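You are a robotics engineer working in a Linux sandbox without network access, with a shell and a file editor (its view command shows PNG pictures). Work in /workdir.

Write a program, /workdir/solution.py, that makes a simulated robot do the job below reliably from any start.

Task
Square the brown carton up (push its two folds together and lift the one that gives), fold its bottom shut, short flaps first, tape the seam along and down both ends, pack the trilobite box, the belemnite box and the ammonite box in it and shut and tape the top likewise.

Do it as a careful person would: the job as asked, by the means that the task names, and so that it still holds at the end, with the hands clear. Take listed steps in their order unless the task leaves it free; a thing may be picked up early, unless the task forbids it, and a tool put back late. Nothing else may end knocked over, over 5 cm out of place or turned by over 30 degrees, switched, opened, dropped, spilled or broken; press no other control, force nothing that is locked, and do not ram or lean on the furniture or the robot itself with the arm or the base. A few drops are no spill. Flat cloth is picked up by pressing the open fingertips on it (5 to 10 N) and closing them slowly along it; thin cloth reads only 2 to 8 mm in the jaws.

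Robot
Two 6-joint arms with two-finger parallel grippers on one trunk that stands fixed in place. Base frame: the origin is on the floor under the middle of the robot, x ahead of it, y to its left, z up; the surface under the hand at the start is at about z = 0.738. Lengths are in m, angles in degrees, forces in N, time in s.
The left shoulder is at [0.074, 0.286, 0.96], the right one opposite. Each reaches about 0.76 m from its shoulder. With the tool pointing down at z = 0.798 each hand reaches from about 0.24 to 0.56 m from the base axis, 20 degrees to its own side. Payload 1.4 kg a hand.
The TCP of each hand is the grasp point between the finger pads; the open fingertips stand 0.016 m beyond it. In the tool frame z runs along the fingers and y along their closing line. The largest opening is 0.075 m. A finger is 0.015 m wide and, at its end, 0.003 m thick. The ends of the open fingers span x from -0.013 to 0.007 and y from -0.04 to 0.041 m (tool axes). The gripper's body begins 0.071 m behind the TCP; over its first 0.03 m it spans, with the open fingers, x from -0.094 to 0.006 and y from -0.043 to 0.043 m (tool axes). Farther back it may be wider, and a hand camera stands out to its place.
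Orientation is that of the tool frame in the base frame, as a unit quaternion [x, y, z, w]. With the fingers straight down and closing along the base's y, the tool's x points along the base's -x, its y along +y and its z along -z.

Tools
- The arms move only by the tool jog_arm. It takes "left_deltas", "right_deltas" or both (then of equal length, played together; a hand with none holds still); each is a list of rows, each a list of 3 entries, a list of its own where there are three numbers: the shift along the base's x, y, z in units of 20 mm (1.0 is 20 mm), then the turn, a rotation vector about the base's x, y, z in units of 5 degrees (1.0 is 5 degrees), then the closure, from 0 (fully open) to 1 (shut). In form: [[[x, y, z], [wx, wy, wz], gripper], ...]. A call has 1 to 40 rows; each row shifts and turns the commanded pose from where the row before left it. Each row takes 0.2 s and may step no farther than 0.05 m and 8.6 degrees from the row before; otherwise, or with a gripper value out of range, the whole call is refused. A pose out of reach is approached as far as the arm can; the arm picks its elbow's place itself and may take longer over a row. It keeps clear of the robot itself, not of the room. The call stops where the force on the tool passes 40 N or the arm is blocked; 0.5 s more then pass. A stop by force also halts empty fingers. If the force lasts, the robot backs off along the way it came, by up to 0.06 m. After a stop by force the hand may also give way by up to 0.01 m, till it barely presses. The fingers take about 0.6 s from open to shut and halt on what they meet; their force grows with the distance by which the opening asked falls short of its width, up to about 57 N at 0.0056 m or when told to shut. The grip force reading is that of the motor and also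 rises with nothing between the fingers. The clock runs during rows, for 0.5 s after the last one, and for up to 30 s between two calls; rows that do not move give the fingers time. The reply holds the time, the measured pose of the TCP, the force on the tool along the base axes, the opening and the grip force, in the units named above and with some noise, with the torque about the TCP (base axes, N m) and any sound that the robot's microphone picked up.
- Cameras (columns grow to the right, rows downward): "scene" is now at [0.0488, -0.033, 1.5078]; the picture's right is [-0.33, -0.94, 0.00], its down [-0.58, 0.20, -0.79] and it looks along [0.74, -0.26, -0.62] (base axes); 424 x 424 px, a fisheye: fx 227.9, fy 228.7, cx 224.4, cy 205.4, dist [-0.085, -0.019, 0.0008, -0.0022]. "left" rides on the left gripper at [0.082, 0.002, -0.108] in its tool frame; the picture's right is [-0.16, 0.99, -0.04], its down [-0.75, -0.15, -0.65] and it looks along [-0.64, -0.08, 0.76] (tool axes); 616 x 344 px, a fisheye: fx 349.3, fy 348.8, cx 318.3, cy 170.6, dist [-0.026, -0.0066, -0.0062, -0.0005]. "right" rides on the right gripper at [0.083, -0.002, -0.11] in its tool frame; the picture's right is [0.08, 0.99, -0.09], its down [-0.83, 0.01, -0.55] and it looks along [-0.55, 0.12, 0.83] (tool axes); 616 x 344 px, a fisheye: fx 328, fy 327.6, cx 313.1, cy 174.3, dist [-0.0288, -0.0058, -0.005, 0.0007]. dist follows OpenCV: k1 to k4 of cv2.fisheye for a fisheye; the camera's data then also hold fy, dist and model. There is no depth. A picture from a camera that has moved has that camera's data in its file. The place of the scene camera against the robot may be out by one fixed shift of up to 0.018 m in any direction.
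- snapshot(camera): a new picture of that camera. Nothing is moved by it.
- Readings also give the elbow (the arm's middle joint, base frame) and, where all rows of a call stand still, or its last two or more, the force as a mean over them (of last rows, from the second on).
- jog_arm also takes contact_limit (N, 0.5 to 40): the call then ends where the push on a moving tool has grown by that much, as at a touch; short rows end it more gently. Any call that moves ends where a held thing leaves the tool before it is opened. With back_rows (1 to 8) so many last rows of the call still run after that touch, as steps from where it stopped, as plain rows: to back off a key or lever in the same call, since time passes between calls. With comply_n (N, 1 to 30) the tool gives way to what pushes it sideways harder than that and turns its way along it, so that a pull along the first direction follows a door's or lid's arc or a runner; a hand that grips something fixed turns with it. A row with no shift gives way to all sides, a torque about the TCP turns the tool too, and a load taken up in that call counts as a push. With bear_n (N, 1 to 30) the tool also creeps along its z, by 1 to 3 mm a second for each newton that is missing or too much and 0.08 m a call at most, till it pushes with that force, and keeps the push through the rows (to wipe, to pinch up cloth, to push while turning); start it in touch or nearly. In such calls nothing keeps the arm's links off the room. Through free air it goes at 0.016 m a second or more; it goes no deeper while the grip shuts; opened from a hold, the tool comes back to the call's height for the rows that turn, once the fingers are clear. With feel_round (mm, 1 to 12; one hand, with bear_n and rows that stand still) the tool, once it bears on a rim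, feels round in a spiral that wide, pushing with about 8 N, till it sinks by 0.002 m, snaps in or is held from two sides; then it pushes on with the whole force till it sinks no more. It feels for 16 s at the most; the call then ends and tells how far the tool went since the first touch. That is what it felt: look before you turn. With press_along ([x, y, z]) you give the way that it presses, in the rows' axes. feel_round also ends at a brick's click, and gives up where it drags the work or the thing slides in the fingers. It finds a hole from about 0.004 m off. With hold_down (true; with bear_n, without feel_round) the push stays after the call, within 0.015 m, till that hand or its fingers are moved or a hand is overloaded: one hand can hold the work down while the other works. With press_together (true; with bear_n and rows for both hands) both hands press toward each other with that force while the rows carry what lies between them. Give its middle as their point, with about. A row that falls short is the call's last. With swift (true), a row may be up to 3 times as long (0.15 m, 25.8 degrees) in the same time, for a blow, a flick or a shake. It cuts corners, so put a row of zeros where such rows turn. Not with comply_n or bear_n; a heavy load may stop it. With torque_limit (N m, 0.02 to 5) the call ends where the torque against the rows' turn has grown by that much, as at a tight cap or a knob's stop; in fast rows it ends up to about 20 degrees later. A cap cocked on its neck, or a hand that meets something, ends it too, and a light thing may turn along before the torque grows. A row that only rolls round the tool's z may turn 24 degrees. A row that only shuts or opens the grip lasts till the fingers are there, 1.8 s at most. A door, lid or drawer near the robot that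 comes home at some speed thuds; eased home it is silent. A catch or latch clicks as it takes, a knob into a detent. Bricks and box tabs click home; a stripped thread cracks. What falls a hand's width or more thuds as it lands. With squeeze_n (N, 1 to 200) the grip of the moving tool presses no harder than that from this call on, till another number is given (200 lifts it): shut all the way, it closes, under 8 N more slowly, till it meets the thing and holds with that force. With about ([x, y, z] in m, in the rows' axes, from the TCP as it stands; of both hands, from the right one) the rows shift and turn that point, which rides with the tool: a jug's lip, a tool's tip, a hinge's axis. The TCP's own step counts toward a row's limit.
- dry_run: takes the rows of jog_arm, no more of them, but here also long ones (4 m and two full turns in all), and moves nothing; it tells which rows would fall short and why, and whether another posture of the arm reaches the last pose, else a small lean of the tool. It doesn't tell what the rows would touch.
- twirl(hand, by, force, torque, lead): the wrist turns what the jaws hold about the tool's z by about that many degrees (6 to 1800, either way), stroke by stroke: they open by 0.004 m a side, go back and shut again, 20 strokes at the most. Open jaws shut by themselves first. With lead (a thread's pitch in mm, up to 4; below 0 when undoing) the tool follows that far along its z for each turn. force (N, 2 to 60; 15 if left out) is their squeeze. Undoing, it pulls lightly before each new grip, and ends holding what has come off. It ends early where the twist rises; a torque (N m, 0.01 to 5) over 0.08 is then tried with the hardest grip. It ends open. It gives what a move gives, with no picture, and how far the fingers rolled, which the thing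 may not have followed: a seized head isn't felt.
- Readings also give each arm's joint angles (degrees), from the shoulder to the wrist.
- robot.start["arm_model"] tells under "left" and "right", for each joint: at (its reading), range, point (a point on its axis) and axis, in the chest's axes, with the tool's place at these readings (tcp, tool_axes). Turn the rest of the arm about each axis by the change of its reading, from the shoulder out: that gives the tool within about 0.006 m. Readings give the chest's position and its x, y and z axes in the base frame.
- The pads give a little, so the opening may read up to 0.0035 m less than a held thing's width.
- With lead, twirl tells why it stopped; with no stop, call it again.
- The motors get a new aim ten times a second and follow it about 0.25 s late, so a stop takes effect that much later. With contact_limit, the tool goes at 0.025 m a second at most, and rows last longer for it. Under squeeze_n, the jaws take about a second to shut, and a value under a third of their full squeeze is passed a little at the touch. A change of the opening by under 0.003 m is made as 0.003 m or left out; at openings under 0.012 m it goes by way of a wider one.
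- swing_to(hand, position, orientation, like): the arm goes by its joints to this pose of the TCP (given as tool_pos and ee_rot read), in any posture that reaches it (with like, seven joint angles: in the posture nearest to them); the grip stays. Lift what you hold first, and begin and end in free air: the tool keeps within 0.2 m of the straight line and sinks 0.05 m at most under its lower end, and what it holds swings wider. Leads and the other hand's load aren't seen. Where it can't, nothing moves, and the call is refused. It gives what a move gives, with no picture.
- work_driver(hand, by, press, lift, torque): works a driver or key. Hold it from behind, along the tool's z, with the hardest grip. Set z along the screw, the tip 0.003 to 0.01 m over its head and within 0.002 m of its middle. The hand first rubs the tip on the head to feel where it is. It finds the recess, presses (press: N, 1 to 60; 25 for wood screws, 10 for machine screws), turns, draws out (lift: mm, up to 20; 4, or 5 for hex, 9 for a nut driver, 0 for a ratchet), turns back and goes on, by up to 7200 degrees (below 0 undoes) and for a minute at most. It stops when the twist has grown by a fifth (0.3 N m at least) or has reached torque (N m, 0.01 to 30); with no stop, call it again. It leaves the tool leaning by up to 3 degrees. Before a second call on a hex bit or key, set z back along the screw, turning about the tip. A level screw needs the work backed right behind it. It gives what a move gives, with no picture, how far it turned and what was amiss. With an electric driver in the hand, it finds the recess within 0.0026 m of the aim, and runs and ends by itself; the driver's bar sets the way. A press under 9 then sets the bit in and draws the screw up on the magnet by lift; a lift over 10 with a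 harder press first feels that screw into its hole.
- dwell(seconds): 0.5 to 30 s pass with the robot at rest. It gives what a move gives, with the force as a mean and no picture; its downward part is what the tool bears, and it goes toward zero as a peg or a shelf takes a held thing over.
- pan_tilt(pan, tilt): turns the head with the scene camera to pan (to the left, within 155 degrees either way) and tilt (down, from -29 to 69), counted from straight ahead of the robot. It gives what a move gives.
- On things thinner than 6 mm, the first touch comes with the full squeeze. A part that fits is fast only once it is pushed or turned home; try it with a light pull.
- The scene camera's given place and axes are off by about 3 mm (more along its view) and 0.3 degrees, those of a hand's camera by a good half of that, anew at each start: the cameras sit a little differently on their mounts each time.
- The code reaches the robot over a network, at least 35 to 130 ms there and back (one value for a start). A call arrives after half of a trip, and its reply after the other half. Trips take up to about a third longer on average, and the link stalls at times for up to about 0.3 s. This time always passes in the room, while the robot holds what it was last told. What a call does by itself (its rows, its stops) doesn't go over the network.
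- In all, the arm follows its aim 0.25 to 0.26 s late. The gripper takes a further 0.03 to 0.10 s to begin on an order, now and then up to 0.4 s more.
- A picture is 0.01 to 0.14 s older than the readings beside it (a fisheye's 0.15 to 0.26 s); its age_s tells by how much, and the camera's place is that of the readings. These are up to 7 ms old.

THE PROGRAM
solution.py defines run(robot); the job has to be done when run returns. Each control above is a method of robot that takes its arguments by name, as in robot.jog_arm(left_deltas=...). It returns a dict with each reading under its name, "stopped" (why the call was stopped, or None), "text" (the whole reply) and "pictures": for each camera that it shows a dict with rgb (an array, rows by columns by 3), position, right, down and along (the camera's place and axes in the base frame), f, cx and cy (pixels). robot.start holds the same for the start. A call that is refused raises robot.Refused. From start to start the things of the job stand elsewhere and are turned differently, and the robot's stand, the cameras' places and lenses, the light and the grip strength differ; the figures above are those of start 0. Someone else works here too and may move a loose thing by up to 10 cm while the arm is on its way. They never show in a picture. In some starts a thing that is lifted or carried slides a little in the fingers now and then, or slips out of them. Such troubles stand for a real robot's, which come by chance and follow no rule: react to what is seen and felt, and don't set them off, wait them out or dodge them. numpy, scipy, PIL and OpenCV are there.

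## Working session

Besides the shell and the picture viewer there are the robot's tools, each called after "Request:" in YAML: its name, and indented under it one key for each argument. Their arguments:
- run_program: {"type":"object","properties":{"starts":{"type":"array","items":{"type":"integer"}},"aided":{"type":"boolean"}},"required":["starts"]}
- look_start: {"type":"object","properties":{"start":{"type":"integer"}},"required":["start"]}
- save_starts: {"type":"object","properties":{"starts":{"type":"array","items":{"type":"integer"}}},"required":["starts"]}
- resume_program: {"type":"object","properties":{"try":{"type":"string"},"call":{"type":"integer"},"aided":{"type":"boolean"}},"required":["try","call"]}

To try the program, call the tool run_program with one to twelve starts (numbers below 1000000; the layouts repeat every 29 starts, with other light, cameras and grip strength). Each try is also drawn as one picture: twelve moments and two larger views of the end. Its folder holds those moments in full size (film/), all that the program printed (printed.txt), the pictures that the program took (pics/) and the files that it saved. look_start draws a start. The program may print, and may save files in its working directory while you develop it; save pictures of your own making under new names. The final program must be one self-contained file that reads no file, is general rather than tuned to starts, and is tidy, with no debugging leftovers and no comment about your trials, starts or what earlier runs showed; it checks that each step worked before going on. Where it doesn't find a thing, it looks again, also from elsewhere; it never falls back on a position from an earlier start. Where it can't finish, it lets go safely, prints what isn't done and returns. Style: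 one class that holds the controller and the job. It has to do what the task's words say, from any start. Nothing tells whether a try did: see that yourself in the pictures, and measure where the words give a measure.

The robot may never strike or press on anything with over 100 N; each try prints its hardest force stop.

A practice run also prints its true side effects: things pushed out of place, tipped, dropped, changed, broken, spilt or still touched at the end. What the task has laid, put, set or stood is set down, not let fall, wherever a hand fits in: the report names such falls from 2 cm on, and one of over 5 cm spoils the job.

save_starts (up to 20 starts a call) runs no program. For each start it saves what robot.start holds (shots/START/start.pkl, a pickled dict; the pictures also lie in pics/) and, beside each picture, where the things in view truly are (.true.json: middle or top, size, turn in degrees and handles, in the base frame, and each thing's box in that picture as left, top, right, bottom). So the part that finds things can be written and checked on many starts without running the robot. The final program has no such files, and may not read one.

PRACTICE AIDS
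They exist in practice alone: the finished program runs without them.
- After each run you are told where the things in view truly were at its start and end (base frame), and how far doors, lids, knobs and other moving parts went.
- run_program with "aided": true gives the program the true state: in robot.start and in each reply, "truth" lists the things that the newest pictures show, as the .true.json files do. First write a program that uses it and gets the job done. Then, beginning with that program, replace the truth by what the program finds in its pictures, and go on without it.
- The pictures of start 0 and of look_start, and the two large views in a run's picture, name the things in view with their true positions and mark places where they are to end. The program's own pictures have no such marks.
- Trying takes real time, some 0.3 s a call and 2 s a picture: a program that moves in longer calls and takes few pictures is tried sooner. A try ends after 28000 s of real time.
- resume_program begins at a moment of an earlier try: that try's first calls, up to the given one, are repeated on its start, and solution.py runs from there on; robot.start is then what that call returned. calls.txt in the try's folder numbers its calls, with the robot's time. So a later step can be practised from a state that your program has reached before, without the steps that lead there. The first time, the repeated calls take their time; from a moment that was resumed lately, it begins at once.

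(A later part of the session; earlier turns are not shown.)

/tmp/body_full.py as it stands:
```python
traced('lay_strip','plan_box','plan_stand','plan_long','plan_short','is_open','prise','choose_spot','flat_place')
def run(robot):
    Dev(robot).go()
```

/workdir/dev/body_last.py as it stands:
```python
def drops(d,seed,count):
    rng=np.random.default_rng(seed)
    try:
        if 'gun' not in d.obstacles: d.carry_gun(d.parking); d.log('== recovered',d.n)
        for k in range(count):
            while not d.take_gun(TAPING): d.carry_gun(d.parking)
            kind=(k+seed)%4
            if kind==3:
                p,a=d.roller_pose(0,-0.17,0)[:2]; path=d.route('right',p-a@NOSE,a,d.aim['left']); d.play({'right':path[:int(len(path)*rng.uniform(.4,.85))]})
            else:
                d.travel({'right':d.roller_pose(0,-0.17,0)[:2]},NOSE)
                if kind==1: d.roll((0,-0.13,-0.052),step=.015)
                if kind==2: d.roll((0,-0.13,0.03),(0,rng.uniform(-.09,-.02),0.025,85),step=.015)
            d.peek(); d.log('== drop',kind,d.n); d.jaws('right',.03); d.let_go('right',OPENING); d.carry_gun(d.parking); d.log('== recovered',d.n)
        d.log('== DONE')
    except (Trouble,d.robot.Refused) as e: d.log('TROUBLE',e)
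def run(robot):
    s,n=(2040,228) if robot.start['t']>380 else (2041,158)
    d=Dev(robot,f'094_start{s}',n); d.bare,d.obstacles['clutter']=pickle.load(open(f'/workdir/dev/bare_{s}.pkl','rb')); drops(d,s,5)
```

```bash
cd /workdir && ls && wc -l src/*.py && cat dev/body_full.py && cat dev/mk2.sh && cat dev/dev3.py
```

```text
dev
pics
runs
shots
solution.py
src
start0
   148 src/a_head.py
   146 src/b_shapes.py
   194 src/c_sight.py
    52 src/d_ways.py
   263 src/m_motion.py
   274 src/n_look.py
   318 src/o_carton.py
   464 src/p_tape.py
   173 src/q_pack.py
  2032 total
def run(robot):
    Dev(robot).go()
#!/bin/bash
cd /workdir; cat > /tmp/body_new.py; mv /tmp/body_new.py dev/body_last.py; cat src/*.py dev/dev3.py dev/body_last.py > solution.py; python3 -c "import solution"


import pickle, glob, time, sys
A=np.array
def r3(v,n=3): return str(np.round(np.asarray(v,float),n).tolist()).replace('.0,',',').replace('.0]',']').replace(', ',',').replace('-0,','0,').replace('-0]','0]')
def mm(p): p=A(p,float); return r3(np.r_[p[:3]*1e3,p[3:]],0).replace(',nan','')
class Dev(Packer):
    SKIP=('robot','reading','logf','recf')
    def __init__(s,robot,run=None,n=None):
        s.n=0; s.truth={}; s.extra=''
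        super().__init__(robot)
        if run: s.__dict__.update(pickle.load(open(glob.glob(f'/workdir/runs/{run}*/st/{n}.pkl')[0],'rb')))
        s.form=Form(*s.form); s.obstacles['stand']=BODY; s.logf=open('log.txt','w'); import os; os.makedirs('st',exist_ok=True)
        for t in robot.start.get('truth') or []: s.truth[t['name']]=dict(t,n=s.n)
    def log(s,*a): print(*a,file=s.logf,flush=True)
    def peek(s,camera='scene'): s.call('snapshot',camera=camera)
    def note(s,*a): s.log('  note',*[('%.3g'%v if isinstance(v,float) else r3(v) if isinstance(v,np.ndarray) else v) for v in a])
    def track(s,*a,**k):
        old=s.carton; r=super().track(*a,**k); t=s.true_carton() if s.truth else None
        s.log('  seen',mm(s.carton[:2]),'%.0f'%s.carton[3],'moved %.0f'%(r*1e3),'sk%.0f'%s.form.skew*int(abs(s.form.skew)>4.5),'q%.2f'%s.q,'' if t is None else 'err'+mm((s.carton-t[:4])[:2])+'%.0f'%wrap(s.carton[3]-t[3],180)); return r
    def match(s,*a):
        r=super().match(*a); s.q=r[2]; return r
    def go(s,first=0,last=99):
        try:
            for i,(name,f) in list(enumerate(s.steps()))[first:last+1]:
                s.log('==',i,name,'call',s.n); s.began=s.n; f()
                if i!=1: s.peek()
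            s.log('== DONE')
        except (Trouble,s.robot.Refused) as e: s.log('TROUBLE',e)
        except Exception as e:
            import traceback; s.log('TROUBLE crash',traceback.format_exc()[-500:].replace('\n',' '))
    def force(s,h,point=None):
        q=s.joints(h); point=s.aim[h][3] if point is None else point; t0=s.torques(h,q,TCP,point)[1]
        J=np.transpose([s.torques(h,q,e,point)[1]-t0 for e in np.eye(3)])*COMPLIANCE[:,None]
        return np.linalg.lstsq(J,q-s.goal[h]-COMPLIANCE*t0,rcond=None)[0]
    def where(s):
        f=sys._getframe(2); o=[]
        while f:
            if f.f_code.co_name not in('sweep','move','nudge','<lambda>','<listcomp>','call','play','look','run','<module>','wrapped') and 'self' in f.f_locals and f.f_locals['self'] is s: o.append(f.f_code.co_name)
            f=f.f_back
        return '<'.join(o[:2])
    def call(s,name,**a):
        r=super().call(name,**a); s.n+=1
        for t in r.get('truth') or []: s.truth[t['name']]=dict(t,n=s.n)
        if name=='snapshot':
            st={k:v for k,v in s.__dict__.items() if k not in s.SKIP}; st['form']=tuple(s.form)
            if name=='snapshot':
                c=a['camera']; d=r['pictures'][c]; st['shot']=(c,d,{k:v for k,v in s.reading.items() if k not in('pictures','text','truth')},s.where())
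                cv2.imwrite(f'v{s.n:03d}_{c}.png',d['rgb'][...,::-1]); s.log('  #',s.n,c,s.change())
            pickle.dump(st,open(f'st/{s.n}.pkl','wb'))
        if name=='swing_to': s.log('  SWING',s.n,a['hand'],r.get('stopped'))
        if name=='jog_arm':
            ex=' '.join(k[:24]+':'+str(v)[:60] for k,v in r.items() if not k.startswith(('left_','right_','chest','head','left joints','right joints')) and k not in('t','text','truth','pictures','stopped') and v and 'so far' not in k and 'stopped' not in k)
            s.extra=ex
            if r['stopped']: s.log('  STOP',r['stopped'][10:130],r.get('heard') or '')
        return r
    def play(s,paths,**o):
        aims={h:p[-1] for h,p in paths.items()}; warn={}
        for h,p in paths.items():
            P,R=A([a[0] for a in p]),A([a[1] for a in p]); m=s.margin(h,P,R).min()
            if m<0: warn[h[0]+':MARGIN']=round(m)
            for k,g in s.gaps(h,P,R,max(s.width(h)*bool(s.load[h][0]),(1-s.closure[h])*.075),len(paths)==1 and s.aim[MATE[h]],('table','carton','gun')).items():
                if g.min()<0 and (k!='carton' or 'travel' in s.where()): warn[h[0]+':'+k]=round(g.min()*1e3)
        ok=super().play(paths,**o)
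        if warn: s.extra+=' NEAR '+str(warn)
        s.log(s.n,f"t{s.reading['t']:.0f}",s.where(),' | '.join(f"{h[0]} {mm(s.pose(h,a[3])[0])} e{mm(s.pose(h,a[3])[0]-a[0]-a[1]@a[3])}{' F'+r3(s.force(h),0) if np.any(a[2]) else ''} w{s.width(h)*1e3:.0f} q{r3(s.joints(h),0)}" for h,a in aims.items()),s.extra+s.change())
        return ok
    def true_carton(s):
        T=s.truth; n=max(t.get('n',0) for t in T.values()); c=T['brown carton']; F={k[13:]:A(t['centre']) for k,t in T.items() if t.get('n',0)==n and k.startswith('brown') and 'centre' in t}
        P=[(F[a]+F[b])/2 for a,b in(('','back wall'),('left wall','right wall'),*[(f'{i} {e} flap',f'{j} {e} flap') for e in('top','bottom') for i,j in(('left','right'),('front','back'))]) if a in F and b in F]
        return np.r_[P[0] if P else [np.nan]*3,[wrap(c['yaw']+90),c['tilt']] if '' in F else [np.nan]*2]
    def change(s):
        T=s.truth
        if 'brown carton' not in T: return ''
        now={'C':mm(s.true_carton()),**{''.join(w[0] for w in k.split()[2:]):'%.0f'%(t['now']+1e-3) for k,t in T.items() if 'now' in t and 'back wall' not in k and 'right wall' not in k}}
        now.update({k.split()[-1][:3] if 'box' not in k else k[:3]:mm(np.r_[t['centre'],t.get('yaw',0),t.get('tilt',0)]) for k,t in T.items() if 'brown' not in k and 'centre' in t})
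        now={k:v.replace('-0','0') for k,v in now.items()}; old=getattr(s,'shown',now); s.shown=now
        return ''.join(f' {k}={v}' for k,v in now.items() if old.get(k,v)!=v)
def traced(*names):
    def short(v):
        if isinstance(v,tuple) and len(v)==4 and isinstance(v[2],list): v=(v[0],v[1],v[2][0],v[3])
        if isinstance(v,dict): return '{'+' '.join(f'{k[:4]}:{short(x)}' for k,x in v.items())+'}' if 'rgb' not in v else 'view'
        if isinstance(v,np.ndarray): return mm(v) if v.ndim==1 and len(v)>2 else 'z'+r3(v[:,2],2)+'x'+r3(v[:,0],2) if v.shape==(3,3) else r3(v) if v.size<3 else '..'
        if isinstance(v,(tuple,list)): return '('+' '.join(map(short,v[:6]))+')'
        return '%.3g'%v if isinstance(v,(float,np.floating)) else str(v)[:12]
    for name in names:
        def make(name):
            def wrapped(s,*a,**k):
                t=time.process_time(); r=getattr(Packer,name)(s,*a,**k); t=time.process_time()-t
                s.log('!',name,short(r),'%.1fs'%t if t>.5 else ''); return r
            return wrapped
        setattr(Dev,name,make(name))
traced('lay_strip','plan_box','plan_stand','plan_long','plan_short','is_open','prise','choose_spot','flat_place','plan_carry','plan_drag')
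```

```bash
cd /workdir && dev/mk2.sh < dev/body_full.py && cat dev/sum dev/lr dev/gl && cat src/q_pack.py
```

```text
#!/usr/bin/env python3
"""sum [n | run numbers] : a few lines for each of the last n runs"""
import sys,glob,re,collections,numpy as np
R=sorted(glob.glob('/workdir/runs/*_start*')); a=sys.argv[1:] or ['1']
R=R[-int(a[0]):] if len(a[0])<3 else [r for r in R if r.split('/')[-1][:3] in a]
for D in R:
    try: L=open(D+'/log.txt').read().splitlines()
    except OSError: print(D[14:],open(D+'/printed.txt').read()[-300:]); continue
    step='';out=[];E=[];marks=[];n=0;near={};c=collections.Counter();t=0
    for l in L:
        m=re.match(r'(\d+) t(\d+) (\S+)',l)
        if m: n,t,w=int(m[1]),m[2],m[3]
        if l.startswith('=='): step=l.split()[1]; marks.append(l.split()[-1])
        m=re.search(r'seen.*moved (\d+).*q(\S+) ?(err\[(-?\d+),(-?\d+)\](\S+))?',l)
        if m:
            if m[3] and (m[6]!='nan' or int(step)>2): E.append((int(m[4]),int(m[5])))
            if float(m[2])<.6 or int(m[1])>25 and step!='6' or step!='6' and m[3] and (m[6]!='nan' or int(step)>2) and np.hypot(*E[-1])>13: out.append(f'{n}:seen mv{m[1]} q{m[2]} {m[3] or ""}')
        if 'STOP' in l: out.append(f'{n}:{w} '+l[l.index('STOP'):][:70])
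        if 'out of reach' in l: out.append(f'{n}:{w} reach')
        if 'thud' in l: out.append(f'{n}:thud')
        if l.startswith('TROUBLE'): out.append(l[-260:])
        if l.startswith('!') and l.split()[2:3]==['False']: c[step+l.split()[1]+'F']+=1
        if l.startswith('! lay_strip'): c['strips']+=1
        if l.startswith('! plan_box'): c['picks']+=1
        if l.startswith('! plan_stand'): c['stands']+=1
        if l.startswith('! plan_short'): c['shorts']+=1
        if l.startswith('! plan_long'): c['longs']+=1
        if 'travel<flank' in l: c['flanks']+=1
        if l.startswith('  note [') and 'is_taped' in w:
            v=eval(l[7:]); out+=['tape%d/%.2f'%(len(v),sorted(v+[9,9])[1])]*(len(v)<14 or sorted(v)[1]<.33)
        for k,v in re.findall(r"'(\w:[^']*)': (-\d+)",l):
            if int(v)<-8 and 'pick_up' not in w and not('put_down' in w and 'board' in k): near[w.split('<')[-1][:7]+k[:5]]=v
    norm=dict(**{'6is_openF':1},strips=4,stands=2,shorts=4,longs=4)
    print(D[14:],f'L{int(D.split("start")[1])%29} t{t}','['+' '.join(marks[2:])+']','err',np.median(E,0) if E else '',*[f'{k}={v}' for k,v in c.items() if norm.get(k)!=v],*[k+v for k,v in near.items()])
    if out: print('    '+'; '.join(out if len(out)<14 else out[:11]+['...']+out[-2:]))
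#!/bin/bash
# lr RUN from to : log lines of these calls
awk -v a=$2 -v b=$3 '/^[0-9]+ t/{n=$1} n>=a&&n<=b' $(ls -d /workdir/runs/*$1* | tail -n 1)/log.txt | sed -E "s/ w0//g; s/sweep<//; s/<(fold_flaps|lay_strip|shove|pack|square_up)//; s/ (ftf|btf|ltf|rtf)=-?[0-4]\b//g; s/ +/ /g; ${Q:-s/ q\[[^]]*\]//g}" | grep -vE "^ # [0-9]* (scene|left|right) *$|${4:-settle}" | cut -c1-${W:-180}
#!/bin/bash
# gun log of a run
grep -E '^==|TROUBLE|note|^!|STOP|MARGIN|clo=|(topple_gun<|jaws<|drag_gun<|#).*gun=' /workdir/runs/$1*/log.txt | sed -E 's/ q\[[^]]*\]//; s/NEAR ..r:gun.: -[0-9]+.//; s/([0-9]\.[0-9]{3})[0-9]+/\1/g; s/,0?\.?7[345][0-9],/,/g; s/_gun//g; s/  +/ /g; s/\b0\././g' | grep -v "plan_carry.* -[0-9][0-9.]*) \|let_go\|turn_over\|note hub.* \.9" | cut -c1-120

    # ------------------------------------------------------------------ the boxes

    def hold_ease(self, hand, holds, above=0.07, **instead):
        """The ease of these holds on a box and of lifting it so far."""
        ease = np.minimum(self.ease(hand, *box_pose(holds), touch=("table", "board", *self.boxes), opening=0.056, **instead),
                          self.margin(hand, *box_pose(holds, above), TIP) / 15)
        return np.minimum(ease, 0.3 + ease / 4) - np.abs(holds[..., 4]) / 70

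    def slot(self, name):
        """The hold with which a box is set down in the carton."""
        along, tilt = SLOTS[name]
        return np.r_[at(self.carton, -0.015, along, 2 * CARD + BOX_HEIGHT + abs(tilt) / 3000), self.carton[3], tilt, HOLDS[STRAIGHT][0, 5:]]

    def free_places(self, name):
        """Places between the arms where a box can stand, on the felt or within the board's rim."""
        places = grid(np.arange(0.23, 0.55, 0.02), np.arange(-0.14, 0.17, 0.02), [self.table], range(0, 180, 20))
        outline, (middle, axes, half) = CORNERS[1::2] * [0.04, 0.025, 0.01], self.obstacles["board"][0]
        within = (half - np.abs((at_all(places, outline) - middle) @ axes))[..., :2].min((1, 2)) > 0.018
        outline = np.vstack([outline, border(0.04, 0.025, 0.01, 3)])
        things, felt = self.room(places, outline, name, "board")
        free = (things > 0.02) & (within | (felt > 0.015) & (self.room(places, outline, name)[0] > 0.018))
        return (places + np.outer(BOX_HEIGHT + BOARD_HEIGHT * within, [0, 0, 1, 0]))[free]

    def plan_box(self, name):
        """The hand and its hold for a box; and a hold on the table, if the right hand can't take it as it has to go in."""
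        holds, rest = HOLDS + np.r_[self.boxes[name], 0, 0, 0], {name: []}
        takes = {hand: self.hold_ease(hand, holds, **rest) for hand in SIDE}
        straight = takes["right"] - 9 * ~STRAIGHT
        options = [(straight.max() + 0.1, "right", holds[straight.argmax()], None)]
        if straight.max() > 0.12:
            return options[0]
        places = self.free_places(name)[:, None] @ np.eye(4, 7)
        onward = self.hold_ease("right", places + HOLDS[STRAIGHT], **rest).max(1)
        fair = np.nonzero(onward > onward.max() - 0.3)[0]
        places, onward = (values[fair[::len(fair) // 250 + 1]] for values in (places, onward))
        for hand in SIDE:
            picks = np.repeat(np.argsort(-takes[hand])[:8], 2)
            puts = places + HOLDS[picks] * [0, 0, 0, 0, 0, 1, 1] + np.arange(len(picks))[:, None] % 2 * [0, 0, 0, 180, 0, 0, 0]
            ease = np.broadcast_arrays(takes[hand][picks], self.hold_ease(hand, puts, **rest), onward[:, None])
            ease = np.min(ease, 0) + sum(ease) / 20 - np.linalg.norm((places - holds[0])[..., :2], axis=-1) / 4
            where, pick = np.unravel_index(ease.argmax(), ease.shape)
            options.append((ease.max(), hand, holds[picks[pick]], puts[where, pick]))
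        return max(options, key=lambda option: option[0])

    def find_box(self, name):
        """Look for a box from the head, with the arms out of the way."""
        for out in (45, 80):
            self.rest(*SIDE, out=out)
            view = self.look()
            found = self.spot_boxes(view, np.array([0.45, -0.1, self.table + BOX_HEIGHT]), 0.55, 0.0015)
            for other in set(found) & set(self.boxes):
                lid = found[other][0]
                if box_distance(lid[:3] - 0.03 * Z, self.obstacles["board"][0]) < 0:
                    lid[:3] = ground(view, project(view, lid[:3]), lid[2] + BOARD_HEIGHT)
                self.set_box(other, lid)
            if name in found:
                return
        raise Trouble(f"the {name} box isn't to be seen")

    def take_box(self, name, hand, hold):
        """Look at a box from close by and pick it up; False if that didn't work."""
        self.closure[hand] = 0.0
        self.travel({hand: box_pose(hold, 0.065)})
        seen = self.spot_boxes(self.look(hand), hold[:3], 0.08, 0.0007).get(name)
        if seen is None:
            self.find_box(name)
            return False
        place = np.r_[seen[0][:3], hold[3] + wrap(seen[0][3] - hold[3], 180)]
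        self.set_box(name, place)
        if apart(place - hold[:4]) > 0.02:
            return False
        hold, self.closure[hand] = np.r_[place, hold[4:]], 1 - 0.066 / OPENING
        self.move(hand, box_pose(hold, 0.027))
        self.settle(hand, within=0.002, tries=2)
        self.move(hand, box_pose(hold), step=0.01)
        balls = np.c_[at(place, grid([-0.024, 0.024], [-0.009, 0.009], [-0.018])), [0.018] * 4]
        return self.pick_up(hand, name, (0.04, 0.058), BOX_WEIGHT, balls[:, :3].mean(0), balls, 25) and self.nudge(hand, 0.05 * Z, step=0.015)

    def stow(self, name):
        """Set the box in the right hand down in the carton; the near flap passes between the hand and its camera."""
        for aside in (0, 0, 0.008, -0.008, 0):
            axes = frame(self.carton)[1]
            inward = axes @ [0.007, -0.5 * SLOTS[name][0], 0]
            p, own = box_pose(self.slot(name))
            self.travel({"right": (p + inward + 0.185 * Z, own)})
            if self.track() > 0.015:
                continue
            p, own = box_pose(self.slot(name))
            way = [(p + aside * axes[:, 1] + share * inward + height * Z, own) for share, height in ((1, 0.175), (0.5, 0.11), (0, 0.04))]
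            self.move("right", way[0])
            self.settle("right", within=0.003, tries=2)
            self.move("right", *way[1:], step=0.02)
            if self.miss("right")[2] < 0.012:
                self.settle("right", within=0.003, tries=2)
                self.nudge("right", -0.04 * Z, -Z, step=0.008)
            if self.miss("right")[2] < 0.012:
                self.let_go("right", self.width("right") + 0.007)
                self.move("right", (way[2][0] - 0.04 * Z - 0.025 * own[:, 2], own), *way[1::-1], step=0.02)
                self.peek("right")
                return
            self.move("right", *way[::-1], step=0.02)
        raise Trouble(f"the {name} box doesn't go into the carton")

    def pack(self, name):
        """Set a box down in the carton, by way of the table if need be."""
        self.shove(self.spot, 0.035)
        for aside in (0.05, 0.09):
            if self.plan_box(name)[0] < 0:
                self.shove(self.spot - [aside / 3, aside, 0, 0])
        for _ in range(9):
            _, hand, hold, relay = self.plan_box(name)
            self.rest(MATE[hand])
            try:
                if not self.take_box(name, hand, hold):
                    continue
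                if relay is None:
                    self.stow(name)
                    del self.boxes[name]
                    return
                self.put_down(hand, *box_pose(relay), TIP)
                self.set_box(name, relay[:4])
            except Slip:
                self.find_box(name)
        raise Trouble(f"the {name} box can't be packed")

    def peek(self, camera="scene"):
        pass

    def note(self, *what):
        pass

    # ------------------------------------------------------------------ the job

    def steps(self):
        return [("finding the things", self.survey),
                ("choosing a spot", lambda: setattr(self, "spot", self.choose_spot())),
                ("squaring the carton up", self.square_up),
                ("turning its bottom up", self.stand_up),
                ("folding the bottom", self.fold_flaps),
                ("taping the bottom", self.tape),
                ("tipping the carton over", self.lay_down),
                ("standing it upright", self.stand_up),
                *[(f"packing the {name} box", lambda name=name: self.pack(name)) for name in SPECIMENS],
                ("folding the top", self.fold_flaps),
                ("taping the top", self.tape),
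                ("putting the tape gun back", lambda: self.carry_gun(self.gun_home))]

    def withdraw(self):
        """Put back what is held, let go of the carton and take the hands away."""
        for hand in SIDE:
            with suppress(Trouble, self.robot.Refused):
                self.nudge(hand, TCP)
                if hand in self.taken:
                    self.put_down(hand, *self.taken[hand][2])
                else:
                    self.jaws(hand, max(self.width(hand), 0.03))
                    self.nudge(hand, 0.02 * Z - 0.04 * self.aim[hand][1][:, 2])
                self.rest(hand)

    def work(self):
        steps = self.steps()
        try:
            while steps:
                steps[0][1]()
                del steps[0]
        except (Trouble, self.robot.Refused) as trouble:
            print(f"Stopped: {trouble}. Not done: {', '.join(name for name, _ in steps)}.")
        self.withdraw()


def run(robot):
    Packer(robot).work()
```

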